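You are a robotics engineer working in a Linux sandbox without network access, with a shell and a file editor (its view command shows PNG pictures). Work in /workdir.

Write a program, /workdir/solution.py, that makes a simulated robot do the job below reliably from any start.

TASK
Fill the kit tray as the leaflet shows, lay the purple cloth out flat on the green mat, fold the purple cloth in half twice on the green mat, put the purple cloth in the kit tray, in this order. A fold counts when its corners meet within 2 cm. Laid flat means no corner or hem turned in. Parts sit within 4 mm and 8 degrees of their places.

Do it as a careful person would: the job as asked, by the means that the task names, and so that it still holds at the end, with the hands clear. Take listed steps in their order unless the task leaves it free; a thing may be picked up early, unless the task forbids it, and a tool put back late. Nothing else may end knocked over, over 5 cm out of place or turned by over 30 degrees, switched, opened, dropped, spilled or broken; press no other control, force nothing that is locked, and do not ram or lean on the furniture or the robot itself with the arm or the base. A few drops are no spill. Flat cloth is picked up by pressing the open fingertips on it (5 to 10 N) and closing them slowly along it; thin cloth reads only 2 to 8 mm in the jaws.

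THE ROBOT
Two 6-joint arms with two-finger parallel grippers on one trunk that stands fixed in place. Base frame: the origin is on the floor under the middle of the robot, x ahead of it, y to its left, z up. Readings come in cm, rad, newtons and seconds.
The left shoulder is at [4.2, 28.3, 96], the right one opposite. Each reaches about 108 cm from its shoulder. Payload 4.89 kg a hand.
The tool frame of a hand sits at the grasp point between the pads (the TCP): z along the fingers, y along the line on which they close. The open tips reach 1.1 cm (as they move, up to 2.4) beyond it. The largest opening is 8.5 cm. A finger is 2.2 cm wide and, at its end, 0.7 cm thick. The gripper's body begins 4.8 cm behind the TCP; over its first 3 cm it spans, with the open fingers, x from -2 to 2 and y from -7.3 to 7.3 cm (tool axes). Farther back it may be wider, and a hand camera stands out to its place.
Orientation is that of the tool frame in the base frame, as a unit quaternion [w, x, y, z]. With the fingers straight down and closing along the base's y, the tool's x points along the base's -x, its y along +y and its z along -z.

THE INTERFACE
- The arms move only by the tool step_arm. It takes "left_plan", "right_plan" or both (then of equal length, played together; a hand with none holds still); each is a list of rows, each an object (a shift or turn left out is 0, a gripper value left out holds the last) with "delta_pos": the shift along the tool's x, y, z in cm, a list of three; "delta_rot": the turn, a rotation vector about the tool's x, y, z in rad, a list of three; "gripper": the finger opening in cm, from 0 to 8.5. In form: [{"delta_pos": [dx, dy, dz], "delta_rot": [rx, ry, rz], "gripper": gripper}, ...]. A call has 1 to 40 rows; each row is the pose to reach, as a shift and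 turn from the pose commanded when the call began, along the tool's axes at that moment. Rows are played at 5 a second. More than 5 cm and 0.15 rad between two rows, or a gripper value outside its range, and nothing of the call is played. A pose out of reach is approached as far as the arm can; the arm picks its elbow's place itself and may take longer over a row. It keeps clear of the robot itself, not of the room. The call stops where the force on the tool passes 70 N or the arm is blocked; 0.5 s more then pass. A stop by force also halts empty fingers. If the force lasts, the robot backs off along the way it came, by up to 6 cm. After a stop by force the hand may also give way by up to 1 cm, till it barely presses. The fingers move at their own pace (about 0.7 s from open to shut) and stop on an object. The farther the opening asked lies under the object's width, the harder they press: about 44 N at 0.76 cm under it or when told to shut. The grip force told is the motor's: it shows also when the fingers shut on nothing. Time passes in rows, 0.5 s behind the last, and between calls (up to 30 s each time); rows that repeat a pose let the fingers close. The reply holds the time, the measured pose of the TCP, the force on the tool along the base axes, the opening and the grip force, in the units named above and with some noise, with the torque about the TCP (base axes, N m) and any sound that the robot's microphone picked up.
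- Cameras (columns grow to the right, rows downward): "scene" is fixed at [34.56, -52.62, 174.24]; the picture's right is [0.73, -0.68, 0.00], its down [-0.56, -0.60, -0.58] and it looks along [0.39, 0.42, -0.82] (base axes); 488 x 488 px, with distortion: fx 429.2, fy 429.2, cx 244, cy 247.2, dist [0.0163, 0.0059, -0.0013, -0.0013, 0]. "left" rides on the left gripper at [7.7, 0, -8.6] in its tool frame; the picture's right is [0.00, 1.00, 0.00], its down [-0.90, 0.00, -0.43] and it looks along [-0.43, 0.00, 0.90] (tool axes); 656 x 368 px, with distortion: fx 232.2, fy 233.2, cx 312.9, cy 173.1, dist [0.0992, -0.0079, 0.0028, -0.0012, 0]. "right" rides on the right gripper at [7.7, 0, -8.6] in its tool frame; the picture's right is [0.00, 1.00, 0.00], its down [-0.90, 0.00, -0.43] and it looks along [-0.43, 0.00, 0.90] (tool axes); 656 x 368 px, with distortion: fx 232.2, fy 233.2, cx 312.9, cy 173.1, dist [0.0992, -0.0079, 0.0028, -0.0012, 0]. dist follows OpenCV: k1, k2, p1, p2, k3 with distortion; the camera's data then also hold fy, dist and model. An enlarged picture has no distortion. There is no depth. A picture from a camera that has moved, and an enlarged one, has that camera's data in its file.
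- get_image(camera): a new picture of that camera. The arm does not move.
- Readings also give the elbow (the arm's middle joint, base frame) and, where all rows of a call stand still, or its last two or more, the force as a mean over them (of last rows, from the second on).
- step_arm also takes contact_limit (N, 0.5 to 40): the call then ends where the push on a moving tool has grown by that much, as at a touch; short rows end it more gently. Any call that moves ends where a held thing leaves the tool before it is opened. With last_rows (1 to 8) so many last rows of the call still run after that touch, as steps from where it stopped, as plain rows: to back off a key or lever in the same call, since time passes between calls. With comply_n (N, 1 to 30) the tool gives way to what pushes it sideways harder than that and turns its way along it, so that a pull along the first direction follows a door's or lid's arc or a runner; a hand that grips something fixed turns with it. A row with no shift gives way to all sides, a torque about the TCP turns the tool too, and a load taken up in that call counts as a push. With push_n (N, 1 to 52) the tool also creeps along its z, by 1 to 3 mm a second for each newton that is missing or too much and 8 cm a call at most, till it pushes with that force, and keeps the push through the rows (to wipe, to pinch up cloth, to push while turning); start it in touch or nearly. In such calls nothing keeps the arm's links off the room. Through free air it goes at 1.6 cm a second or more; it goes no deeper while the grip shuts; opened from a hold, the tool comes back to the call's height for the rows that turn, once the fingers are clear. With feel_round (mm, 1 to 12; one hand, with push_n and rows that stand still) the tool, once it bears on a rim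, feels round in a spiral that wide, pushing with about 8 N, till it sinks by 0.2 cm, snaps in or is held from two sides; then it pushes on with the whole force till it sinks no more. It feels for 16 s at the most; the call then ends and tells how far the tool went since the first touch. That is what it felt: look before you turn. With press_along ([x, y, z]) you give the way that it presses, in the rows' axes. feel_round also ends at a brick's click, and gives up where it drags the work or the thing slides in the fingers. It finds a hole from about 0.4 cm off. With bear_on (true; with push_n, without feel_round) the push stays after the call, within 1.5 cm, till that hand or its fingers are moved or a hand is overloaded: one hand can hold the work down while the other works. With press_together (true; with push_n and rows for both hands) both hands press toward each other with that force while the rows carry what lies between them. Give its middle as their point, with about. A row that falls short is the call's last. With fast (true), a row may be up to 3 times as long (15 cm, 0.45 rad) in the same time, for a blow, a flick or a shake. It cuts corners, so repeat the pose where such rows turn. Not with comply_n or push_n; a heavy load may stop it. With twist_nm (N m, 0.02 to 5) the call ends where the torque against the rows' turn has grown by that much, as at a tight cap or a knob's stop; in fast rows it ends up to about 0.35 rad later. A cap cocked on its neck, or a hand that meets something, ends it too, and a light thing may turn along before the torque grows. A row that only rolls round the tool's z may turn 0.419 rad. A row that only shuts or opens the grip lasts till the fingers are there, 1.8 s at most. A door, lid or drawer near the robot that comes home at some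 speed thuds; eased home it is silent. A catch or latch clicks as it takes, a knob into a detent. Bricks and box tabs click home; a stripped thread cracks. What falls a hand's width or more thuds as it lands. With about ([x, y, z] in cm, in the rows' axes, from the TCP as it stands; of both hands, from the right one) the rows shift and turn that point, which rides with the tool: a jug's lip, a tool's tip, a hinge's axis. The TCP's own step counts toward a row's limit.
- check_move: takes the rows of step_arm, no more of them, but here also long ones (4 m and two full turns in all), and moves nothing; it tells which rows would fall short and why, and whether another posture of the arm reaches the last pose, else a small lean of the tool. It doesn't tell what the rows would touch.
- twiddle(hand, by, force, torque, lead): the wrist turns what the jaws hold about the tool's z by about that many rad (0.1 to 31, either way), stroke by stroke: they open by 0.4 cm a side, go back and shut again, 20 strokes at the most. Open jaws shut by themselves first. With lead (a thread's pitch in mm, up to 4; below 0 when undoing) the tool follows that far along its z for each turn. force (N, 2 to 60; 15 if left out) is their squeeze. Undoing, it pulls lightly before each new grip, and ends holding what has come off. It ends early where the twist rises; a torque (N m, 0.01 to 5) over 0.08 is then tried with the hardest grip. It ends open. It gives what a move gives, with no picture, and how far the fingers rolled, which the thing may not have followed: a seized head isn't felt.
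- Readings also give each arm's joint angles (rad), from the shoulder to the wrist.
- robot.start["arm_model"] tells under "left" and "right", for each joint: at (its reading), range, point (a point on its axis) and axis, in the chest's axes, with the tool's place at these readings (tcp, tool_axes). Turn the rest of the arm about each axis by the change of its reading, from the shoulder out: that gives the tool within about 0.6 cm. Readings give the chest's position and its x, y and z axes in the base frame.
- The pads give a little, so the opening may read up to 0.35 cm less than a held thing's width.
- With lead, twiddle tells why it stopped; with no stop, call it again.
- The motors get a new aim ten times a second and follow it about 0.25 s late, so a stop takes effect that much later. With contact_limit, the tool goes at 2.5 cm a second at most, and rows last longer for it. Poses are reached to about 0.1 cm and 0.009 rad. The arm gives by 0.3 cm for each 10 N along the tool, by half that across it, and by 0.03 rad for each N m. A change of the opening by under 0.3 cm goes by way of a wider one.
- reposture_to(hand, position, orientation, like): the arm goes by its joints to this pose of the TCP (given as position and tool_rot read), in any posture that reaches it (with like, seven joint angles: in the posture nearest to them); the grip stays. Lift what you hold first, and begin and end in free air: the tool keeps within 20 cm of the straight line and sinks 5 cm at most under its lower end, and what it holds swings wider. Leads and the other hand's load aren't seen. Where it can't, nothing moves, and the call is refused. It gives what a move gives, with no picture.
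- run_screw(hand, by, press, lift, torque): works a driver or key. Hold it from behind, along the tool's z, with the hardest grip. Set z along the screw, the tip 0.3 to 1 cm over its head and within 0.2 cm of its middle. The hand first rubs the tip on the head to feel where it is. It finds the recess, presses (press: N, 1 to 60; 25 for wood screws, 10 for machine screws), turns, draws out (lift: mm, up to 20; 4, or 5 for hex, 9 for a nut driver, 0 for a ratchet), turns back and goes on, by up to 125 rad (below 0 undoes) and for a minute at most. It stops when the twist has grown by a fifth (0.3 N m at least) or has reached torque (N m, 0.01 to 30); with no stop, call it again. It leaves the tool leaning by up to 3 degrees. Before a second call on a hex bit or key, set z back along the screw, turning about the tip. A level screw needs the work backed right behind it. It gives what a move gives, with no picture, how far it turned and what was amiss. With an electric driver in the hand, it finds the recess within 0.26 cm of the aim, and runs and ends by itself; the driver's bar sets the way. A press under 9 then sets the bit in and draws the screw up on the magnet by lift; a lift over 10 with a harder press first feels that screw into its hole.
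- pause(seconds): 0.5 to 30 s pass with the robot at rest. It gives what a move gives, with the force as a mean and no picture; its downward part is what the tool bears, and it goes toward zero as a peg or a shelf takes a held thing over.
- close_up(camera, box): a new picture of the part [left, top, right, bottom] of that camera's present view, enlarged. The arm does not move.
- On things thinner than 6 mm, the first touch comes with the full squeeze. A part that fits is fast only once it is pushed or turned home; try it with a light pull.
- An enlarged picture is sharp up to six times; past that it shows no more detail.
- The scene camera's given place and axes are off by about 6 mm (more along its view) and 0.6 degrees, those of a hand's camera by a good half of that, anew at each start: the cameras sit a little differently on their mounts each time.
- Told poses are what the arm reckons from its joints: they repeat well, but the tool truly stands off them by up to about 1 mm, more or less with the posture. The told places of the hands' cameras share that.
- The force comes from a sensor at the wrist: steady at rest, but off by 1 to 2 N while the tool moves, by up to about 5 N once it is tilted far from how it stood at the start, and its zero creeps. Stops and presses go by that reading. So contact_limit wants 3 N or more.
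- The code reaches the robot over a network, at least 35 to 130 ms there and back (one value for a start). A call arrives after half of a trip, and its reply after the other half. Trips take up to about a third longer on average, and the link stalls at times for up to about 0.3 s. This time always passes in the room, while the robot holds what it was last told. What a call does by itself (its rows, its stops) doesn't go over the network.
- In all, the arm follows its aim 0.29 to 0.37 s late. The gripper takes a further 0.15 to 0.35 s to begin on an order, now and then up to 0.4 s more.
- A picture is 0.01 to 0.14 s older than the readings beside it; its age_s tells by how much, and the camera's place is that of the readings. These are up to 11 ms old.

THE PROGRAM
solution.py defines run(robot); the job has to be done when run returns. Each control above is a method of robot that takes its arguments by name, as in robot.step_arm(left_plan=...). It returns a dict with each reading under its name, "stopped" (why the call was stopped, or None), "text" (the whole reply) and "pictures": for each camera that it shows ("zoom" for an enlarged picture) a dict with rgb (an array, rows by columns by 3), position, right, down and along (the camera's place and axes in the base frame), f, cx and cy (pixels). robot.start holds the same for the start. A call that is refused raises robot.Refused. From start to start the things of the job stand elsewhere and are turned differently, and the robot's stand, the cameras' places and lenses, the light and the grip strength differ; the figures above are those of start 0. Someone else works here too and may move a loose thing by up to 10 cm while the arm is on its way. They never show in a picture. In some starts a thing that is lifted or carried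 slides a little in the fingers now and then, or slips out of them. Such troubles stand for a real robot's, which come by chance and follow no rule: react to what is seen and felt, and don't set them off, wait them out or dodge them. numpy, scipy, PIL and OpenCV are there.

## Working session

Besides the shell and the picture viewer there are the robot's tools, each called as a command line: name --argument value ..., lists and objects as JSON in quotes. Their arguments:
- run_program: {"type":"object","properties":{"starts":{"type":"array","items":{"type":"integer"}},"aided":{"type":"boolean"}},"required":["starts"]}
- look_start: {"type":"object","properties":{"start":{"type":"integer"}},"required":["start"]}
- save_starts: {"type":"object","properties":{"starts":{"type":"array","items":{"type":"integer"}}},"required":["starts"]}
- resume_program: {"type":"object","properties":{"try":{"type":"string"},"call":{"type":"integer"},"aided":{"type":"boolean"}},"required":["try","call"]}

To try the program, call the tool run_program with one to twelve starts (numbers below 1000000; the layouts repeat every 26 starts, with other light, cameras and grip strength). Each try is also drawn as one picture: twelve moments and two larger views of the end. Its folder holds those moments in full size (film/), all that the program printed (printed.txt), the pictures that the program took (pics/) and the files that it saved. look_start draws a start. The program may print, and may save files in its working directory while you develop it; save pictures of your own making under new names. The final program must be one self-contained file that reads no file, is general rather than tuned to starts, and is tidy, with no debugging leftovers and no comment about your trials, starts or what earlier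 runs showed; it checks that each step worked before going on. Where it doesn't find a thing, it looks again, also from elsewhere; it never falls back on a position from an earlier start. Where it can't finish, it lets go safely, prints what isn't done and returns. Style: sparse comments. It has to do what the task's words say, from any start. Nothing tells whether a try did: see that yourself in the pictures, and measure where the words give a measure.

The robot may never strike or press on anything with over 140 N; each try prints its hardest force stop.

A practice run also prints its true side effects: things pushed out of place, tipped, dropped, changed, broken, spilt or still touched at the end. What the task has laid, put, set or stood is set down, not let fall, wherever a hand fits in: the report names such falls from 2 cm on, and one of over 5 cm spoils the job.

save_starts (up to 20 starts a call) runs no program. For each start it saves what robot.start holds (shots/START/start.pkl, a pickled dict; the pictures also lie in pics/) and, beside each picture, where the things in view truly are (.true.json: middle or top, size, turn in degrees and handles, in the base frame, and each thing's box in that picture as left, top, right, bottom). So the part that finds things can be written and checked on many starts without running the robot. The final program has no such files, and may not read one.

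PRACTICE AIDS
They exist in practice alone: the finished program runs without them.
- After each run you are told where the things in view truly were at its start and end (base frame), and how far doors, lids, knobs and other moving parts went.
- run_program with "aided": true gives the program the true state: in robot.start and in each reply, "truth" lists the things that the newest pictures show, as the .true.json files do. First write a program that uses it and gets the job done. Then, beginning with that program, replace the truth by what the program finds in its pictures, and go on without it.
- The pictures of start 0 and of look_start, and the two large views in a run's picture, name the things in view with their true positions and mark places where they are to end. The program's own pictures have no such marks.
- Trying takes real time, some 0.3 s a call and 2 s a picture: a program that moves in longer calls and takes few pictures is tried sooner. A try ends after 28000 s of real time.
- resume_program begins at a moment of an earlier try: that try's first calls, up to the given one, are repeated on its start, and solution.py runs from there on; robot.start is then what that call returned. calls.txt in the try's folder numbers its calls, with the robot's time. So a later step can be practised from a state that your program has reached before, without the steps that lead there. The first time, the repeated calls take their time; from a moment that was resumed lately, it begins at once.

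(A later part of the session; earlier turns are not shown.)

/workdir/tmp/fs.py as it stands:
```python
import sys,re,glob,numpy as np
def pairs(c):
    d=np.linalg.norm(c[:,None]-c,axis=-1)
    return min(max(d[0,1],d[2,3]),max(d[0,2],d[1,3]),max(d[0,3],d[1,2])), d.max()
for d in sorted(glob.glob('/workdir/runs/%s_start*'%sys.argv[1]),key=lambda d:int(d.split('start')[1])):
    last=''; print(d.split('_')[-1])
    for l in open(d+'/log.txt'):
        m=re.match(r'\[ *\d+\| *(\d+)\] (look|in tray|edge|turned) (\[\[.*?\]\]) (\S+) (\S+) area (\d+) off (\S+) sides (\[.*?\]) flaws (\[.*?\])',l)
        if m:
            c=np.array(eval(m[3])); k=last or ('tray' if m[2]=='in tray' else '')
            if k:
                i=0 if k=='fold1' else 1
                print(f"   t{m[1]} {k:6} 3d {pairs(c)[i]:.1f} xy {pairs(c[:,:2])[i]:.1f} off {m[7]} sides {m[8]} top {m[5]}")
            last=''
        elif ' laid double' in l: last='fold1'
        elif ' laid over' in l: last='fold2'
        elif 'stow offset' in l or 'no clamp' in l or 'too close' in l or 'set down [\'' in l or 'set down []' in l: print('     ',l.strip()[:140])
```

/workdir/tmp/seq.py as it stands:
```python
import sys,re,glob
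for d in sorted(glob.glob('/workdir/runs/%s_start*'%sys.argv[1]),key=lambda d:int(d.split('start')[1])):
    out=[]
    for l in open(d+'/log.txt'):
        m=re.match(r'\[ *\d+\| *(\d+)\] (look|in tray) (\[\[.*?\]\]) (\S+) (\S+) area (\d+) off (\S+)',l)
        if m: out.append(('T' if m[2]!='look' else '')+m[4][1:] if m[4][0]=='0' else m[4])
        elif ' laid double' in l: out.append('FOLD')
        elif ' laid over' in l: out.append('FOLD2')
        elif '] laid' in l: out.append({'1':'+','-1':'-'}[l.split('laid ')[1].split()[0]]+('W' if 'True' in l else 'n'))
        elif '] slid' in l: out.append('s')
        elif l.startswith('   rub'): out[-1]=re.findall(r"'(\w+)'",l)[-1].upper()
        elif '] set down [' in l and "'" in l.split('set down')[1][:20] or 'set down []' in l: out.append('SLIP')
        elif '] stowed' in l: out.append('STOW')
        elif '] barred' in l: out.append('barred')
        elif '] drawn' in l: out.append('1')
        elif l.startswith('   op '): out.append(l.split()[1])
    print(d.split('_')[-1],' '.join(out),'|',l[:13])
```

run_program --starts '[78,79,80,81,82,83,84,85,86,87,90,102]' --aided true

```text
start 78: the program ran to its end; ended at 1303 s after 672 calls; force stops 0; side effects: none; picture: runs/062_start78/film.png
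truly, at the start (base frame, cm): kit tray middle [83.1, -19.6, 75.7], turned -91.0 degrees; foam block middle [73.5, -35.4, 76.1], turned 2.0 degrees; blue spray bottle middle [75.7, -44.5, 78.8], turned -178.0 degrees; green refill bottle middle [88.0, -56.2, 78.1], turned -105.0 degrees; yellow swab tube middle [83.8, -49.5, 77.6], turned -94.0 degrees; red lens brush middle [93.0, -35.1, 77.9], turned -154.0 degrees; purple cloth middle [89.0, 36.3, 76.1], its own corners [[81.7, 40.1, 74.2], [86.6, 35.3, 74.1], [83.1, 32.3, 75.7], [95.0, 47.4, 74.1]], 24% lying open; green mat top [81.5, 11.5, 74.2], turned -90.0 degrees; kit tray top [80.1, -19.5, 74.3], turned -91.0 degrees
truly, at the end (base frame, cm): kit tray middle [78.3, -33.1, 75.7], turned -91.0 degrees; foam block middle [89.1, -33.3, 76.5], turned -91.0 degrees; blue spray bottle middle [89.3, -25.8, 80.8], turned -88.0 degrees; green refill bottle middle [89.1, -31.2, 80.1], turned -11.0 degrees; yellow swab tube middle [89.0, -36.4, 79.6], turned 0.0 degrees; red lens brush middle [89.0, -41.2, 79.9], turned -70.0 degrees; purple cloth middle [80.4, 27.1, 75.1], its own corners [[75.8, 36.0, 76.0], [72.1, 18.8, 75.3], [83.5, 22.4, 74.4], [78.2, 27.7, 74.8]], 37% lying open; green mat top [81.5, 11.5, 74.2], turned -90.0 degrees; kit tray top [75.3, -33.1, 74.3], turned -91.0 degrees
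Stopped: the purple cloth is not folded and in the tray.
1302.7 3013
Not done: lay the cloth flat, fold it twice and put it in the tray; put the tray back and look it over.

start 79: the program ran to its end; ended at 677 s after 361 calls; force stops 0; side effects: none; picture: runs/062_start79/film.png
truly, at the start (base frame, cm): kit tray middle [84.0, -22.9, 75.9], turned 103.0 degrees; foam block middle [75.9, -53.7, 76.1], turned -15.0 degrees; blue spray bottle middle [70.4, -43.9, 78.8], turned 166.0 degrees; green refill bottle middle [101.5, -51.1, 78.1], turned -144.0 degrees; yellow swab tube middle [84.5, -68.3, 77.6], turned 148.0 degrees; red lens brush middle [84.6, -73.8, 77.9], turned 101.0 degrees; purple cloth middle [80.1, 20.7, 76.0], its own corners [[74.2, 27.6, 74.7], [78.9, 19.8, 74.1], [74.9, 18.1, 74.6], [88.0, 29.6, 74.1]], 24% lying open; green mat top [81.5, -3.5, 74.2], turned -90.0 degrees; kit tray top [87.0, -22.3, 74.5], turned 103.0 degrees
truly, at the end (base frame, cm): kit tray middle [84.3, -22.8, 75.9], turned 103.0 degrees; foam block middle [73.6, -25.3, 76.6], turned 103.0 degrees; blue spray bottle middle [75.2, -32.8, 80.9], turned 91.0 degrees; green refill bottle middle [74.0, -27.4, 80.3], turned 142.0 degrees; yellow swab tube middle [72.9, -22.3, 79.8], turned -87.0 degrees; red lens brush middle [71.8, -17.8, 80.2], turned -109.0 degrees; purple cloth middle [87.7, -22.0, 75.0], its own corners [[79.6, -16.3, 74.8], [79.2, -16.6, 74.8], [79.4, -16.4, 75.0], [79.6, -17.4, 74.7]], 26% lying open; green mat top [81.5, -3.5, 74.2], turned -90.0 degrees; kit tray top [87.2, -22.2, 74.5], turned 103.0 degrees
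676.7 1421
Done.

start 80: the program ran to its end; ended at 1326 s after 650 calls; force stops 0; side effects: none; picture: runs/062_start80/film.png
truly, at the start (base frame, cm): kit tray middle [82.8, -11.1, 75.9], turned 114.0 degrees; foam block middle [89.3, -39.9, 76.1], turned -180.0 degrees; blue spray bottle middle [64.7, -46.7, 78.8], turned -10.0 degrees; green refill bottle middle [84.7, -47.3, 78.1], turned 45.0 degrees; yellow swab tube middle [72.6, -38.9, 77.6], turned 111.0 degrees; red lens brush middle [71.8, -51.4, 77.9], turned 143.0 degrees; purple cloth middle [85.3, 40.8, 76.1], its own corners [[79.4, 48.3, 74.1], [83.7, 41.5, 74.1], [80.3, 36.9, 74.1], [96.7, 46.6, 74.1]], 28% lying open; green mat top [81.5, 11.5, 74.2], turned -90.0 degrees; kit tray top [85.5, -9.9, 74.5], turned 114.0 degrees
truly, at the end (base frame, cm): kit tray middle [81.2, -37.6, 75.7], turned 114.0 degrees; foam block middle [71.2, -41.8, 76.5], turned 114.0 degrees; blue spray bottle middle [74.2, -48.7, 80.8], turned -72.0 degrees; green refill bottle middle [72.1, -43.8, 80.1], turned -18.0 degrees; yellow swab tube middle [69.9, -39.0, 79.6], turned 42.0 degrees; red lens brush middle [68.0, -34.7, 79.9], turned -95.0 degrees; purple cloth middle [82.2, 28.9, 74.9], its own corners [[74.9, 16.2, 74.3], [76.7, 40.8, 76.1], [75.6, 39.2, 75.6], [74.5, 17.2, 74.3]], 38% lying open; green mat top [81.5, 11.5, 74.2], turned -90.0 degrees; kit tray top [83.9, -36.4, 74.3], turned 114.0 degrees
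Stopped: the purple cloth is not folded and in the tray.
1326.2 3140
Not done: lay the cloth flat, fold it twice and put it in the tray; put the tray back and look it over.

start 81: the program ran to its end; ended at 1421 s after 734 calls; force stops 0; side effects: none; picture: runs/062_start81/film.png
truly, at the start (base frame, cm): kit tray middle [78.3, -19.9, 75.9], turned -177.0 degrees; foam block middle [84.3, -50.6, 76.1], turned -13.0 degrees; blue spray bottle middle [83.4, -61.7, 78.8], turned 119.0 degrees; green refill bottle middle [66.2, -38.6, 78.1], turned -152.0 degrees; yellow swab tube middle [65.2, -49.9, 77.6], turned -24.0 degrees; red lens brush middle [65.6, -54.4, 77.9], turned 0.0 degrees; purple cloth middle [85.3, 29.1, 76.4], its own corners [[80.3, 36.3, 74.8], [83.4, 28.4, 74.1], [78.7, 25.5, 74.1], [93.6, 36.0, 74.1]], 22% lying open; green mat top [81.5, 1.5, 74.2], turned -90.0 degrees; kit tray top [78.1, -16.9, 74.5], turned -177.0 degrees
truly, at the end (base frame, cm): kit tray middle [78.3, -20.0, 75.9], turned -176.0 degrees; foam block middle [78.9, -30.9, 76.5], turned -176.0 degrees; blue spray bottle middle [86.4, -30.5, 80.9], turned 131.0 degrees; green refill bottle middle [81.0, -30.8, 80.2], turned -152.0 degrees; yellow swab tube middle [75.8, -31.1, 79.6], turned -12.0 degrees; red lens brush middle [71.1, -31.5, 80.0], turned 67.0 degrees; purple cloth middle [77.3, -16.6, 75.2], its own corners [[70.8, -24.4, 75.5], [72.5, -24.0, 74.6], [70.7, -24.2, 74.6], [70.7, -24.1, 75.4]], 26% lying open; green mat top [81.5, 1.5, 74.2], turned -90.0 degrees; kit tray top [78.1, -17.0, 74.5], turned -176.0 degrees
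1421.1 3086
Done.

start 82: the program ran to its end; ended at 746 s after 390 calls; force stops 0; side effects: none; picture: runs/062_start82/film.png
truly, at the start (base frame, cm): kit tray middle [80.1, -14.8, 75.9], turned 177.0 degrees; foam block middle [77.0, -37.9, 76.1], turned 173.0 degrees; blue spray bottle middle [95.4, -39.1, 78.8], turned -38.0 degrees; green refill bottle middle [81.2, -46.7, 78.1], turned -132.0 degrees; yellow swab tube middle [90.1, -48.1, 77.6], turned -105.0 degrees; red lens brush middle [77.9, -61.6, 77.9], turned -10.0 degrees; purple cloth middle [83.8, 37.0, 76.1], its own corners [[77.3, 44.8, 74.9], [81.2, 37.3, 74.2], [80.7, 23.9, 74.4], [93.5, 45.4, 74.1]], 33% lying open; green mat top [81.5, 6.5, 74.2], turned -90.0 degrees; kit tray top [80.2, -11.8, 74.5], turned 177.0 degrees
truly, at the end (base frame, cm): kit tray middle [80.1, -14.7, 75.9], turned 177.0 degrees; foam block middle [79.4, -25.6, 76.5], turned 177.0 degrees; blue spray bottle middle [86.9, -26.1, 80.9], turned -43.0 degrees; green refill bottle middle [81.6, -25.9, 80.2], turned -131.0 degrees; yellow swab tube middle [76.4, -25.5, 79.6], turned -104.0 degrees; red lens brush middle [71.6, -25.2, 80.0], turned 3.0 degrees; purple cloth middle [79.7, -11.0, 75.1], its own corners [[72.0, -17.7, 75.5], [72.6, -17.5, 76.8], [73.5, -18.3, 74.6], [72.6, -17.5, 74.6]], 26% lying open; green mat top [81.5, 6.5, 74.2], turned -90.0 degrees; kit tray top [80.2, -11.7, 74.5], turned 177.0 degrees
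746.1 1732
Done.

start 83: the program ran to its end; ended at 1314 s after 649 calls; force stops 0; side effects: none; picture: runs/062_start83/film.png
truly, at the start (base frame, cm): kit tray middle [81.2, -8.5, 75.9], turned 110.0 degrees; foam block middle [86.5, -37.7, 76.1], turned 3.0 degrees; blue spray bottle middle [92.5, -46.3, 78.8], turned 159.0 degrees; green refill bottle middle [77.7, -29.2, 78.1], turned 95.0 degrees; yellow swab tube middle [81.2, -50.4, 77.6], turned 124.0 degrees; red lens brush middle [72.6, -40.9, 77.9], turned 169.0 degrees; purple cloth middle [80.6, 42.7, 76.3], its own corners [[73.4, 48.2, 75.6], [75.3, 42.5, 74.1], [74.2, 38.2, 74.4], [89.7, 49.6, 74.1]], 23% lying open; green mat top [81.5, 11.5, 74.2], turned -90.0 degrees; kit tray top [84.0, -7.4, 74.5], turned 110.0 degrees
truly, at the end (base frame, cm): kit tray middle [81.0, -36.9, 75.7], turned 110.0 degrees; foam block middle [70.8, -40.6, 76.5], turned 110.0 degrees; blue spray bottle middle [73.3, -47.7, 80.8], turned 92.0 degrees; green refill bottle middle [71.6, -42.7, 80.1], turned -166.0 degrees; yellow swab tube middle [69.8, -37.8, 79.6], turned -119.0 degrees; red lens brush middle [68.2, -33.2, 79.9], turned -83.0 degrees; purple cloth middle [67.7, 12.3, 73.0], its own corners [[60.4, 27.9, 66.6], [58.9, 0.4, 66.0], [80.8, -1.5, 74.3], [77.3, 23.1, 74.3]], 65% lying open; green mat top [81.5, 11.5, 74.2], turned -90.0 degrees; kit tray top [83.8, -35.9, 74.3], turned 110.0 degrees
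Stopped: the purple cloth is not folded and in the tray.
1314.4 3132
Not done: lay the cloth flat, fold it twice and put it in the tray; put the tray back and look it over.

start 84: the program ran to its end; ended at 688 s after 382 calls; force stops 0; side effects: none; picture: runs/062_start84/film.png
truly, at the start (base frame, cm): kit tray middle [81.6, -23.1, 75.8], turned 176.0 degrees; foam block middle [87.8, -43.1, 76.1], turned 3.0 degrees; blue spray bottle middle [79.2, -61.3, 78.8], turned -107.0 degrees; green refill bottle middle [69.6, -61.9, 78.1], turned -154.0 degrees; yellow swab tube middle [96.4, -51.5, 77.6], turned 51.0 degrees; red lens brush middle [70.1, -43.1, 77.9], turned 143.0 degrees; purple cloth middle [89.6, 30.1, 75.9], its own corners [[83.3, 38.3, 74.5], [86.3, 30.3, 74.2], [91.4, 15.2, 74.3], [96.9, 39.3, 74.1]], 35% lying open; green mat top [81.5, 1.5, 74.2], turned -90.0 degrees; kit tray top [81.8, -20.1, 74.5], turned 176.0 degrees
truly, at the end (base frame, cm): kit tray middle [81.5, -23.0, 75.8], turned 176.0 degrees; foam block middle [80.8, -34.0, 76.5], turned 176.0 degrees; blue spray bottle middle [88.3, -34.6, 80.9], turned -97.0 degrees; green refill bottle middle [82.9, -34.2, 80.2], turned -141.0 degrees; yellow swab tube middle [77.8, -33.8, 79.6], turned 53.0 degrees; red lens brush middle [72.9, -33.4, 80.0], turned 140.0 degrees; purple cloth middle [81.7, -19.2, 75.0], its own corners [[75.4, -26.4, 74.6], [74.1, -25.4, 75.1], [74.0, -25.4, 74.8], [74.0, -25.9, 74.7]], 26% lying open; green mat top [81.5, 1.5, 74.2], turned -90.0 degrees; kit tray top [81.7, -20.0, 74.5], turned 176.0 degrees
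688.0 1400
Not done: the purple cloth no longer lies folded in the tray.

start 85: the program ran to its end; ended at 643 s after 361 calls; force stops 0; side effects: none; picture: runs/062_start85/film.png
truly, at the start (base frame, cm): kit tray middle [84.6, -15.1, 75.8], turned 99.0 degrees; foam block middle [85.0, -50.7, 76.1], turned -173.0 degrees; blue spray bottle middle [85.1, -41.9, 78.8], turned -165.0 degrees; green refill bottle middle [99.0, -45.8, 78.1], turned -97.0 degrees; yellow swab tube middle [68.6, -37.4, 77.6], turned 116.0 degrees; red lens brush middle [74.1, -33.8, 77.9], turned 97.0 degrees; purple cloth middle [89.3, 40.3, 76.0], its own corners [[79.8, 43.7, 75.5], [86.9, 40.0, 74.1], [91.4, 32.9, 76.5], [90.5, 51.9, 74.1]], 31% lying open; green mat top [81.5, 11.5, 74.2], turned -90.0 degrees; kit tray top [87.5, -14.6, 74.5], turned 99.0 degrees
truly, at the end (base frame, cm): kit tray middle [84.6, -15.1, 75.8], turned 99.0 degrees; foam block middle [73.7, -16.8, 76.6], turned 99.0 degrees; blue spray bottle middle [75.0, -24.4, 80.9], turned -65.0 degrees; green refill bottle middle [74.0, -19.1, 80.2], turned 6.0 degrees; yellow swab tube middle [73.3, -13.9, 79.7], turned -149.0 degrees; red lens brush middle [72.5, -9.2, 80.1], turned -179.0 degrees; purple cloth middle [88.3, -14.7, 74.9], its own corners [[80.6, -8.2, 74.9], [80.3, -8.9, 74.8], [80.4, -8.7, 75.6], [80.4, -9.5, 74.7]], 26% lying open; green mat top [81.5, 11.5, 74.2], turned -90.0 degrees; kit tray top [87.5, -14.6, 74.5], turned 99.0 degrees
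642.9 1276
Done.

start 86: the program ran to its end; ended at 680 s after 354 calls; force stops 0; side effects: none; picture: runs/062_start86/film.png
truly, at the start (base frame, cm): kit tray middle [92.2, -25.0, 75.9], turned 104.0 degrees; foam block middle [88.5, -46.4, 76.1], turned 8.0 degrees; blue spray bottle middle [71.2, -57.0, 78.8], turned 175.0 degrees; green refill bottle middle [86.2, -57.2, 78.1], turned -169.0 degrees; yellow swab tube middle [91.9, -56.3, 77.6], turned 34.0 degrees; red lens brush middle [79.8, -65.7, 77.9], turned 72.0 degrees; purple cloth middle [85.7, 20.6, 76.2], its own corners [[79.9, 28.3, 74.5], [84.4, 20.2, 74.1], [81.9, 18.2, 78.8], [92.7, 29.0, 74.1]], 25% lying open; green mat top [86.5, -3.5, 74.2], turned -90.0 degrees; kit tray top [95.1, -24.2, 74.5], turned 104.0 degrees
truly, at the end (base frame, cm): kit tray middle [92.0, -25.1, 75.9], turned 104.0 degrees; foam block middle [81.5, -27.8, 76.6], turned 104.0 degrees; blue spray bottle middle [83.3, -35.2, 80.9], turned 113.0 degrees; green refill bottle middle [82.0, -29.9, 80.2], turned 126.0 degrees; yellow swab tube middle [80.7, -24.9, 79.8], turned -33.0 degrees; red lens brush middle [79.6, -20.3, 80.2], turned -158.0 degrees; purple cloth middle [95.6, -24.2, 75.0], its own corners [[87.3, -18.8, 75.0], [87.1, -19.3, 75.5], [87.2, -19.1, 75.6], [87.5, -19.4, 74.7]], 26% lying open; green mat top [86.5, -3.5, 74.2], turned -90.0 degrees; kit tray top [94.9, -24.3, 74.5], turned 104.0 degrees
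679.7 1345
Done.

start 87: the program ran to its end; ended at 184 s after 114 calls; force stops 0; side effects: none; picture: runs/062_start87/film.png
truly, at the start (base frame, cm): kit tray middle [86.0, -27.0, 75.9], turned 146.0 degrees; foam block middle [108.1, -55.7, 76.1], turned -23.0 degrees; blue spray bottle middle [86.4, -72.9, 78.8], turned -39.0 degrees; green refill bottle middle [88.2, -66.1, 78.1], turned -16.0 degrees; yellow swab tube middle [88.3, -49.9, 77.6], turned 122.0 degrees; red lens brush middle [79.5, -66.4, 77.9], turned 105.0 degrees; purple cloth middle [83.0, 25.0, 76.0], its own corners [[74.5, 29.1, 74.8], [81.5, 23.8, 74.1], [80.1, 18.2, 74.1], [87.6, 35.9, 74.1]], 25% lying open; green mat top [86.5, -3.5, 74.2], turned -90.0 degrees; kit tray top [87.7, -24.5, 74.5], turned 146.0 degrees
truly, at the end (base frame, cm): kit tray middle [85.9, -27.0, 75.9], turned 146.0 degrees; foam block middle [79.9, -35.9, 77.9], turned 146.0 degrees; blue spray bottle middle [86.4, -72.9, 78.8], turned -39.0 degrees; green refill bottle middle [88.2, -66.1, 78.1], turned -16.0 degrees; yellow swab tube middle [88.3, -49.9, 77.6], turned 122.0 degrees; red lens brush middle [79.5, -66.4, 77.9], turned 105.0 degrees; purple cloth middle [83.0, 25.0, 76.0], its own corners [[74.5, 29.1, 74.8], [81.5, 23.8, 74.1], [80.1, 18.2, 74.1], [87.6, 35.9, 74.1]], 25% lying open; green mat top [86.5, -3.5, 74.2], turned -90.0 degrees; kit tray top [87.6, -24.5, 74.5], turned 146.0 degrees
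Stopped: the foam block was not found.
184.0 219
Not done: fill the kit tray; lay the cloth flat, fold it twice and put it in the tray; put the tray back and look it over.

start 90: the program ran to its end; ended at 1331 s after 688 calls; force stops 0; side effects: none; picture: runs/062_start90/film.png
truly, at the start (base frame, cm): kit tray middle [91.4, -17.1, 75.8], turned 76.0 degrees; foam block middle [69.8, -36.9, 76.1], turned 95.0 degrees; blue spray bottle middle [78.1, -42.4, 78.8], turned -17.0 degrees; green refill bottle middle [87.5, -39.6, 78.1], turned -91.0 degrees; yellow swab tube middle [98.0, -40.0, 77.6], turned -172.0 degrees; red lens brush middle [85.5, -49.3, 77.9], turned -161.0 degrees; purple cloth middle [83.5, 44.7, 76.0], its own corners [[74.2, 46.0, 74.2], [80.3, 42.5, 74.4], [81.2, 38.2, 74.1], [85.3, 56.0, 74.1]], 26% lying open; green mat top [86.5, 11.5, 74.2], turned -90.0 degrees; kit tray top [94.3, -17.8, 74.4], turned 76.0 degrees
truly, at the end (base frame, cm): kit tray middle [91.5, -17.0, 75.8], turned 76.0 degrees; foam block middle [80.9, -14.5, 76.6], turned 76.0 degrees; blue spray bottle middle [79.0, -22.0, 80.9], turned 62.0 degrees; green refill bottle middle [80.3, -16.7, 80.2], turned -17.0 degrees; yellow swab tube middle [81.6, -11.6, 79.7], turned -95.0 degrees; red lens brush middle [82.8, -7.0, 80.1], turned -81.0 degrees; purple cloth middle [94.8, -17.9, 75.0], its own corners [[88.7, -10.3, 75.1], [90.1, -9.6, 75.8], [89.3, -9.8, 76.0], [89.2, -9.6, 75.5]], 26% lying open; green mat top [86.5, 11.5, 74.2], turned -90.0 degrees; kit tray top [94.4, -17.7, 74.5], turned 76.0 degrees
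1331.4 2880
Done.

start 102: the program ran to its end; ended at 771 s after 420 calls; force stops 0; side effects: none; picture: runs/062_start102/film.png
truly, at the start (base frame, cm): kit tray middle [84.5, -14.5, 75.7], turned -90.0 degrees; foam block middle [93.0, -30.8, 76.1], turned 175.0 degrees; blue spray bottle middle [88.7, -38.5, 78.8], turned -26.0 degrees; green refill bottle middle [70.3, -30.9, 78.1], turned -7.0 degrees; yellow swab tube middle [84.6, -49.3, 77.6], turned 95.0 degrees; red lens brush middle [100.6, -43.7, 77.9], turned 56.0 degrees; purple cloth middle [83.6, 47.4, 76.2], its own corners [[74.9, 52.6, 75.6], [81.7, 45.3, 74.3], [79.3, 42.7, 76.0], [86.1, 58.2, 74.1]], 24% lying open; green mat top [86.5, 16.5, 74.2], turned -90.0 degrees; kit tray top [81.5, -14.5, 74.3], turned -90.0 degrees
truly, at the end (base frame, cm): kit tray middle [84.4, -14.5, 75.7], turned -90.0 degrees; foam block middle [95.3, -14.6, 76.5], turned -90.0 degrees; blue spray bottle middle [95.3, -7.0, 80.8], turned 61.0 degrees; green refill bottle middle [95.2, -12.4, 80.1], turned 77.0 degrees; yellow swab tube middle [95.2, -17.6, 79.6], turned -169.0 degrees; red lens brush middle [95.2, -22.4, 79.9], turned 147.0 degrees; purple cloth middle [81.8, -14.6, 74.8], its own corners [[74.2, -8.4, 74.9], [74.6, -7.5, 74.9], [74.6, -8.4, 74.5], [74.9, -7.8, 75.7]], 26% lying open; green mat top [86.5, 16.5, 74.2], turned -90.0 degrees; kit tray top [81.4, -14.5, 74.3], turned -90.0 degrees
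770.6 1669
Done.
```

```bash
cd /workdir && python3 tmp/seq.py 062; python3 tmp/fs.py 062; cat runs/062_start87/log.txt | cut -c1-220
```

```text
start78 .24 .37 +W .51 s .55 -n .51 +n .84 s NEAR .77 s .88 +W .72 s .86 s NEAR .83 s .9 s NEAR .83 s .9 -n .54 SLIP .54 .44 +W .48 s .47 -W .68 +n .82 s NEAR .84 s .95 -W .83 s NEAR .78 s .96 -W .8 +n .79 s NEAR .82 s .91 s NEAR .83 s .95 -W .76 .4 SLIP .31 | [ 2964| 1288]
start79 .24 .41 +n .64 +W .64 s .9 s NEAR .88 s 1.0 FOLD .51 s s FOLD2 .26 s STOW T.26 T.26 | [ 1418|  673]
start80 barred .28 .31 -n .33 .32 +n .5 -n .5 +W .66 s .97 s NEAR .89 s .98 FOLD .49 s s FOLD2 .27 .23 SLIP .37 .33 -n .24 +n .65 -n .48 +n .81 s NEAR .83 s .91 -W .83 +n .89 s NEAR .85 s .96 -W .85 s NEAR .79 s .98 FOLD .5 | [ 3103| 1312]
start81 .22 .34 -n .39 .44 +n .72 SLIP .31 .37 +n .86 s NEAR .82 s .93 -n .6 +W .64 s .92 s NEAR .83 s .95 -W .83 s NEAR .81 s .94 +W .61 s .91 s NEAR .83 s .94 .42 -n .28 +n .47 -W .86 s NEAR .81 s .96 +W .68 s .98 FOLD .49 s s FOLD2 .26 s STOW T.26 T.26 | [ 3084| 1417]
start82 .33 .37 .36 +n .42 -n .29 SLIP .32 .43 +W .69 s .98 FOLD .5 s s FOLD2 .25 s STOW T.27 T.26 | [ 1729|  743]
start83 .23 .27 .31 -n .23 .33 -W .33 +W .54 s .54 -n .4 +n .65 -n .44 +n .65 -W .77 +n .78 s NEAR .73 s .83 +W .72 s .98 FOLD .51 s s FOLD2 .26 .44 +n .81 s NEAR .77 s .87 -W .87 s NEAR .77 s .95 +W | [ 3121| 1302]
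start84 .35 .43 +n .82 s NEAR .78 s .88 +W .64 s .98 FOLD .51 s s FOLD2 .25 s STOW T.26 T.26 | [ 1397|  685]
start85 .31 .33 +n .66 -W .81 s NEAR .74 s 1.0 FOLD .5 s s FOLD2 .27 s STOW T.26 T.26 | [ 1274|  640]
start86 .25 SLIP .29 .36 +n .79 s NEAR .82 s .92 -W .94 s 1.0 FOLD .52 s s FOLD2 .26 s STOW T.26 T.26 | [ 1342|  676]
start87  | [  215|  180]
start90 .26 .4 -W .44 +n .83 -W .82 s NEAR .83 s .97 -W .8 s NEAR .77 s .98 +W .68 s .99 s NEAR .88 s .99 +W .67 s 1.0 s NEAR .88 s .99 -W .96 s NEAR .87 s .98 .39 .36 +n .51 -W .85 s NEAR .76 s .95 +W .65 s .98 FOLD .52 s s FOLD2 .26 s STOW T.26 T.26 | [ 2876| 1327]
start102 .24 .38 SLIP .37 .34 .37 -W .57 +n .9 s NEAR .84 s .98 s .98 FOLD .5 s s FOLD2 .27 s STOW T.26 T.26 | [ 1666|  767]
start78
      [ 1514|  682] set down ['right'] | STOP row 4 (left hand): touch | l p[71.4, 22.9, 108.5] F[0.1, -0.1, 0.0] o0.0 g4.3 | r p[71.3, 0.1, 108.5
      [ 2868| 1256] set down ['left'] | STOP row 5 (right hand): the held thing left the tool | l p[71.6, 25.9, 108.4] F[-0.2, -0.7, 0.0] o0.48 g2
start79
   t517 fold1  3d 0.9 xy 0.7 off 0.3 sides [15.05, 30.04, 14.83, 29.73] top 75.5
   t583 fold2  3d 1.8 xy 1.5 off 0.34 sides [14.56, 15.08, 14.54, 14.8] top 76.3
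   t638 tray   3d 1.1 xy 1.1 off 0.75 sides [14.91, 15.36, 14.92, 15.17] top 76.2
   t670 tray   3d 1.1 xy 1.1 off 0.59 sides [15.01, 15.34, 15.1, 15.27] top 76.3
start80
   t620 fold1  3d 1.6 xy 0.9 off 0.41 sides [14.76, 29.96, 14.8, 29.82] top 75.8
   t690 fold2  3d 1.9 xy 1.9 off 0.58 sides [14.41, 14.82, 14.9, 14.98] top 76.3
      [ 1788|  763] too close 9.5 | STOP row 3 (left hand): touch (hand on the other arm) | l p[71.5, 16.4, 108.7] F[-0.1, 0.4, -1.9] o0.21 g31.5 
      [ 1798|  766] set down ['left']  | l p[71.5, 16.5, 108.7] F[-0.3, 0.3, -0.1] o0.21 g31.9 | r p[71.5, 6.3, 113.7] F[-0.1, -0.1, 0.0] o4.51 g0
   t1299 fold1  3d 1.6 xy 1.5 off 0.95 sides [30.82, 14.75, 29.83, 14.58] top 76.0
start81
      [  946|  482] set down ['right'] | STOP row 11 (left hand): the held thing left the tool | l p[93.6, -2.2, 89.8] F[-0.7, 2.2, -1.3] o0.0 g0.
   t1255 fold1  3d 0.6 xy 0.6 off 0.29 sides [29.52, 14.73, 29.99, 14.74] top 75.6
   t1324 fold2  3d 1.8 xy 1.3 off 0.2 sides [14.91, 15.29, 14.83, 14.76] top 76.2
   t1383 tray   3d 2.0 xy 1.8 off 0.35 sides [15.34, 15.03, 15.55, 14.85] top 76.3
   t1415 tray   3d 2.0 xy 1.8 off 0.5 sides [15.47, 15.17, 15.6, 14.91] top 76.6
start82
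      [  919|  427] too close 9.3 | STOP row 3 (right hand): touch | l p[71.5, 11.5, 108.3] F[0.2, -3.4, 1.0] o0.31 g21.2 | r p[71.4, 1.4, 108.6] 
      [  930|  430] set down ['left']  | l p[71.5, 11.6, 108.4] F[0.2, -0.5, 0.5] o0.31 g21.5 | r p[71.5, 1.3, 113.5] F[-0.9, -0.4, 0.5] o4.47 g0.
   t578 fold1  3d 0.5 xy 0.4 off 0.4 sides [29.8, 14.94, 29.49, 14.69] top 75.4
   t650 fold2  3d 1.7 xy 0.8 off 0.24 sides [14.77, 14.96, 15.31, 14.62] top 75.9
   t708 tray   3d 2.6 xy 1.7 off 0.45 sides [15.17, 15.4, 15.03, 15.57] top 76.7
   t741 tray   3d 2.5 xy 1.6 off 0.56 sides [15.28, 15.37, 15.16, 15.65] top 76.8
start83
   t990 fold1  3d 1.5 xy 1.4 off 0.57 sides [30.11, 14.88, 29.74, 14.66] top 76.2
   t1065 fold2  3d 2.7 xy 1.3 off 0.35 sides [14.61, 15.17, 15.07, 14.76] top 76.9
start84
   t524 fold1  3d 0.5 xy 0.4 off 0.29 sides [14.8, 29.76, 14.78, 29.73] top 75.4
   t593 fold2  3d 2.0 xy 1.8 off 0.34 sides [15.05, 14.68, 15.0, 14.69] top 76.4
   t652 tray   3d 1.8 xy 1.7 off 0.49 sides [15.8, 15.52, 14.89, 15.16] top 76.2
   t683 tray   3d 1.7 xy 1.7 off 0.5 sides [15.95, 15.53, 14.94, 15.26] top 76.3
start85
   t485 fold1  3d 1.3 xy 0.9 off 0.32 sides [29.9, 14.93, 30.05, 14.85] top 75.6
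   t554 fold2  3d 2.1 xy 2.1 off 0.4 sides [14.64, 14.98, 15.13, 14.89] top 76.2
   t608 tray   3d 1.4 xy 1.4 off 0.43 sides [14.79, 15.5, 15.2, 15.08] top 76.7
   t637 tray   3d 1.3 xy 1.3 off 0.51 sides [14.93, 15.52, 15.05, 15.14] top 76.7
start86
      [  387|  283] set down [] | STOP row 29 (left hand): the held thing left the tool | l p[83.3, -2.0, 101.1] F[-0.5, -1.1, 1.4] o0.0 g6.1 | r 
   t515 fold1  3d 0.7 xy 0.6 off 0.52 sides [29.68, 14.55, 29.92, 14.94] top 75.5
   t585 fold2  3d 2.0 xy 2.0 off 0.3 sides [15.01, 15.19, 15.33, 14.56] top 76.3
   t642 tray   3d 1.0 xy 0.8 off 0.44 sides [14.71, 15.39, 15.06, 15.08] top 76.6
   t674 tray   3d 1.0 xy 0.6 off 0.39 sides [14.83, 15.37, 15.26, 15.16] top 76.7
start87
start90
   t1168 fold1  3d 1.1 xy 0.6 off 0.38 sides [14.99, 29.73, 14.81, 29.93] top 75.7
   t1237 fold2  3d 1.8 xy 1.1 off 0.29 sides [15.02, 15.08, 14.69, 14.71] top 76.7
   t1294 tray   3d 1.8 xy 1.7 off 0.47 sides [15.11, 14.84, 15.0, 15.43] top 76.2
   t1324 tray   3d 1.7 xy 1.6 off 0.43 sides [15.17, 14.9, 15.08, 15.51] top 76.3
start102
      [  654|  372] too close 13.1 | STOP row 3 (left hand): touch | l p[76.5, 23.3, 108.6] F[-0.2, -2.4, 0.1] o0.15 g32.0 | r p[76.5, 9.4, 108.7]
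      [  666|  376] set down ['left']  | l p[76.6, 23.4, 108.5] F[0.2, -0.2, -0.5] o0.15 g32.6 | r p[75.8, 8.9, 113.5] F[0.9, -0.2, 0.2] o4.48 g0.
   t617 fold1  3d 0.9 xy 0.6 off 0.29 sides [14.86, 29.67, 14.76, 29.8] top 75.7
   t685 fold2  3d 2.7 xy 2.0 off 0.41 sides [14.85, 15.03, 14.95, 14.96] top 76.7
   t740 tray   3d 1.4 xy 0.9 off 0.46 sides [14.93, 15.37, 14.89, 14.91] top 76.6
   t765 tray   3d 1.4 xy 1.0 off 0.45 sides [14.92, 15.23, 14.89, 15.02] top 76.6
   scan tray at [86.63, -26.49, 73.9] yaw 144.4 tilt 0.0 score 0.89 | err [0.63, 0.51, -0.3] true tilt 0 yaw err -1.6
   scan block at [106.63, -54.99, 73.9] yaw 158.1 tilt 0.0 score 0.73 | err [-1.47, 0.71, -0.1] true tilt 0 yaw err -178.9
   scan blue at [86.38, -72.99, 73.9] yaw 0.0 tilt 0.0 score 1.00 | err [-0.02, -0.09, -0.05] true tilt 0
   scan green at [88.13, -65.99, 73.9] yaw 0.0 tilt 0.0 score 0.97 | err [-0.07, 0.11, -0.05] true tilt 0
   scan yellow at [88.13, -49.74, 73.9] yaw 0.0 tilt 0.0 score 0.95 | err [-0.17, 0.16, -0.1] true tilt 0
   scan red at [79.38, -66.49, 73.9] yaw 0.0 tilt 0.0 score 1.00 | err [-0.12, -0.09, -0.05] true tilt 0
   scan tray at [86.63, -26.49, 73.9] yaw 147.8 tilt 0.0 score 0.87 | err [0.63, 0.51, -0.3] true tilt 0 yaw err 1.8
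   scan block at [106.63, -55.49, 73.9] yaw 154.7 tilt 0.0 score 0.78 | err [-1.47, 0.21, -0.1] true tilt 0 yaw err 177.7
   scan green at [86.63, -61.74, 73.9] yaw 0.0 tilt 0.0 score 0.66 | err [-1.57, 4.36, -0.05] true tilt 0
   scan yellow at [88.13, -49.74, 73.9] yaw 0.0 tilt 0.0 score 1.00 | err [-0.17, 0.16, -0.1] true tilt 0
[   75|   65] locate tray at [85.91, -26.85, 74.06] yaw 146.3 tilt 0.5 support 0.97 | err [-0.09, 0.13, -0.14] true tilt 0 yaw err 0.3 
   scan block at [109.13, -55.99, 73.9] yaw 158.1 tilt 0.0 score 0.89 | err [1.03, -0.29, -0.1] true tilt 0 yaw err -178.9
[   79|   68] locate block at [107.99, -55.59, 73.9] yaw -23.2 tilt 0.0 support 0.92 | err [-0.11, 0.11, -0.1] true tilt 0 yaw err -0.2 
[   79|   68] grip [-23.  11.] 1.07 7.4 
[   83|   71] close look block at [108.01, -55.56, 73.9] yaw -23.2 tilt 0.0 support 0.96 | err [-0.09, 0.14, -0.1] true tilt 0 yaw err -0.2 
[   89|   77] close look block at [108.11, -55.61, 73.9] yaw -23.2 tilt 0.0 support 0.67 | err [0.01, 0.09, -0.1] true tilt 0 yaw err -0.2 
[   91|   79] gripped  | r p[100.6, -52.4, 78.4] F[-0.5, -0.2, -0.4] o5.41 g22.6
[   98|   83] held block at [77.65, -49.48, 84.34] yaw -58.1 tilt 0.1 support 0.68 | err [-0.04, 0.12, -0.06] true tilt 0 yaw err -0.1 moved [-0.11  0.03 -0.07] [ 0.1 -0.3  0. ] 
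[  106|   90] set down [ 77.67 -49.49  74.01] | STOP row 9 (right hand): touch | r p[73.2, -42.7, 78.4] F[0.1, 0.3, 0.6] o5.41 g22.7
   scan block at [78.13, -49.99, 73.9] yaw 123.8 tilt 0.0 score 0.97 | err [0.43, -0.39, -0.1] true tilt 0 yaw err -179.2
   scan yellow at [88.38, -49.74, 73.9] yaw 0.0 tilt 0.0 score 1.00 | err [0.08, 0.16, -0.1] true tilt 0
   scan red at [79.38, -66.49, 73.9] yaw 0.0 tilt 0.0 score 1.00 | err [-0.12, -0.09, -0.05] true tilt 0
[  113|   96] locate block at [77.54, -49.53, 73.9] yaw -57.4 tilt 0.0 support 1.00 | err [-0.16, 0.07, -0.1] true tilt 0 yaw err -0.4 
[  113|   96] grip [-57.   0.] -0.78 7.4 
[  117|  100] close look block at [77.62, -49.46, 73.9] yaw -57.4 tilt 0.0 support 0.99 | err [-0.08, 0.14, -0.1] true tilt 0 yaw err -0.4 
[  123|  106] close look block at [77.72, -49.6, 73.9] yaw -57.3 tilt 0.0 support 0.11 | err [3.42, 4.4, -0.1] true tilt 0 yaw err 2.7 
   scan block at [74.63, -54.49, 73.9] yaw 120.3 tilt 0.0 score 0.96 | err [0.33, -0.49, -0.1] true tilt 0 yaw err -179.7
   scan yellow at [88.38, -49.74, 73.9] yaw 0.0 tilt 0.0 score 1.00 | err [0.08, 0.16, -0.1] true tilt 0
   scan red at [79.38, -66.49, 73.9] yaw 0.0 tilt 0.0 score 0.85 | err [-0.12, -0.09, -0.05] true tilt 0
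[  127|  110] locate block at [74.2, -53.92, 73.9] yaw -59.9 tilt 0.0 support 0.98 | err [-0.1, 0.08, -0.1] true tilt 0 yaw err 0.1 
[  127|  110] grip [-60.   0.] -0.78 7.4 
[  132|  114] close look block at [74.27, -53.86, 73.9] yaw -59.9 tilt 0.0 support 0.98 | err [-0.03, 0.14, -0.1] true tilt 0 yaw err 0.1 
[  136|  119] close look block at [74.3, -53.86, 73.9] yaw -60.0 tilt 0.0 support 0.73 | err [-0.0, 0.14, -0.1] true tilt 0 yaw err 0.0 
[  139|  121] gripped  | r p[74.2, -53.8, 78.3] F[-0.3, 0.4, -0.4] o5.41 g22.9
[  154|  132] held block at [79.83, -35.86, 79.45] yaw 146.0 tilt 0.6 support 0.71 | err [0.03, 0.02, 0.05] true tilt 1 yaw err 0.0 moved [-0.13  0.02 -0.07] [-0.3 -0.3  0. ] 
[  159|  137] lowered 1.39 | STOP row 8 (right hand): touch | r p[80.0, -36.0, 80.0] F[0.8, -0.7, 1.9] o5.41 g22.5
[  170|  147] confirm block at [79.98, -35.87, 74.9] yaw 145.3 tilt 0.5 support 0.23 | err [0.07, 0.01, -0.9] true tilt 8 yaw err -0.7 [-0.06 -0.09  0.62] 
   scan tray at [86.13, -26.49, 73.9] yaw 144.4 tilt 0.0 score 0.84 | err [0.23, 0.51, -0.3] true tilt 0 yaw err -1.6
   scan block at [80.13, -36.49, 73.9] yaw 147.8 tilt 0.0 score 0.95 | err [0.23, -0.59, -1.9] true tilt 8 yaw err 1.8
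   scan green at [88.13, -65.99, 73.9] yaw 0.0 tilt 0.0 score 0.64 | err [-0.07, 0.11, -0.05] true tilt 0
   scan yellow at [88.13, -49.99, 73.9] yaw 0.0 tilt 0.0 score 1.00 | err [-0.17, -0.09, -0.1] true tilt 0
[  173|  148] locate tray at [85.8, -26.91, 74.06] yaw 145.7 tilt 0.5 support 0.79 | err [-0.1, 0.08, -0.14] true tilt 0 yaw err -0.3 
   scan block at [80.13, -35.49, 73.9] yaw 144.4 tilt 0.0 score 0.92 | err [0.23, 0.41, -1.9] true tilt 8 yaw err -1.6
   scan green at [88.13, -65.74, 73.9] yaw 0.0 tilt 0.0 score 1.00 | err [-0.07, 0.36, -0.05] true tilt 0
   scan red at [79.38, -66.49, 73.9] yaw 0.0 tilt 0.0 score 0.75 | err [-0.12, -0.09, -0.05] true tilt 0
[  176|  151] locate block at [80.78, -35.75, 73.9] yaw 142.8 tilt 0.0 support 0.43 | err [0.88, 0.15, -1.9] true tilt 8 yaw err -3.2 
   scan block at [80.13, -34.99, 73.9] yaw 144.4 tilt 0.0 score 0.91 | err [0.23, 0.91, -1.9] true tilt 8 yaw err -1.6
   scan block at [80.13, -35.49, 73.9] yaw 144.4 tilt 0.0 score 0.93 | err [0.23, 0.41, -1.9] true tilt 8 yaw err -1.6
   scan green at [88.13, -65.99, 73.9] yaw 0.0 tilt 0.0 score 0.75 | err [-0.07, 0.11, -0.05] true tilt 0
   scan red at [79.38, -66.49, 73.9] yaw 0.0 tilt 0.0 score 0.75 | err [-0.12, -0.09, -0.05] true tilt 0
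[  186|  158] locate block at [80.81, -35.83, 73.9] yaw 143.2 tilt 0.0 support 0.43 | err [0.91, 0.07, -1.9] true tilt 8 yaw err -2.8 
   scan block at [80.13, -34.49, 73.9] yaw 140.9 tilt 0.0 score 0.92 | err [0.23, 1.41, -1.9] true tilt 8 yaw err -5.1
   scan block at [80.13, -35.49, 73.9] yaw 144.4 tilt 0.0 score 0.93 | err [0.23, 0.41, -1.9] true tilt 8 yaw err -1.6
   scan green at [88.13, -65.99, 73.9] yaw 0.0 tilt 0.0 score 0.75 | err [-0.07, 0.11, -0.05] true tilt 0
   scan red at [79.38, -66.24, 73.9] yaw 0.0 tilt 0.0 score 0.75 | err [-0.12, 0.16, -0.05] true tilt 0
[  194|  164] locate block at [80.74, -35.84, 73.9] yaw 143.2 tilt 0.0 support 0.41 | err [0.84, 0.06, -1.9] true tilt 8 yaw err -2.8 
   scan block at [80.63, -36.49, 73.9] yaw 144.4 tilt 0.0 score 0.63 | err [0.73, -0.59, -1.9] true tilt 8 yaw err -1.6
   scan block at [80.13, -35.49, 73.9] yaw 144.4 tilt 0.0 score 0.92 | err [0.23, 0.41, -1.9] true tilt 8 yaw err -1.6
   scan green at [88.13, -66.24, 73.9] yaw 0.0 tilt 0.0 score 1.00 | err [-0.07, -0.14, -0.05] true tilt 0
   scan red at [79.38, -66.49, 73.9] yaw 0.0 tilt 0.0 score 0.75 | err [-0.12, -0.09, -0.05] true tilt 0
[  200|  168] locate block at [80.76, -35.73, 73.9] yaw 142.8 tilt 0.0 support 0.43 | err [0.86, 0.17, -1.9] true tilt 8 yaw err -3.2 
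   scan block at [80.13, -35.99, 73.9] yaw 144.4 tilt 0.0 score 0.99 | err [0.23, -0.09, -1.9] true tilt 8 yaw err -1.6
   scan block at [80.13, -35.49, 73.9] yaw 144.4 tilt 0.0 score 0.92 | err [0.23, 0.41, -1.9] true tilt 8 yaw err -1.6
   scan green at [88.13, -65.99, 73.9] yaw 0.0 tilt 0.0 score 1.00 | err [-0.07, 0.11, -0.05] true tilt 0
   scan red at [79.38, -66.49, 73.9] yaw 0.0 tilt 0.0 score 0.75 | err [-0.12, -0.09, -0.05] true tilt 0
[  206|  173] locate block at [80.78, -35.77, 73.9] yaw 142.9 tilt 0.0 support 0.42 | err [0.88, 0.13, -1.9] true tilt 8 yaw err -3.1 
   scan block at [80.13, -34.49, 73.9] yaw 140.9 tilt 0.0 score 0.91 | err [0.23, 1.41, -1.9] true tilt 8 yaw err -5.1
   scan block at [80.13, -35.49, 73.9] yaw 144.4 tilt 0.0 score 0.93 | err [0.23, 0.41, -1.9] true tilt 8 yaw err -1.6
   scan green at [88.13, -65.99, 73.9] yaw 0.0 tilt 0.0 score 0.75 | err [-0.07, 0.11, -0.05] true tilt 0
   scan red at [79.38, -66.24, 73.9] yaw 0.0 tilt 0.0 score 0.75 | err [-0.12, 0.16, -0.05] true tilt 0
[  215|  180] locate block at [80.78, -35.86, 73.9] yaw 143.2 tilt 0.0 support 0.43 | err [0.88, 0.04, -1.9] true tilt 8 yaw err -2.8 
```

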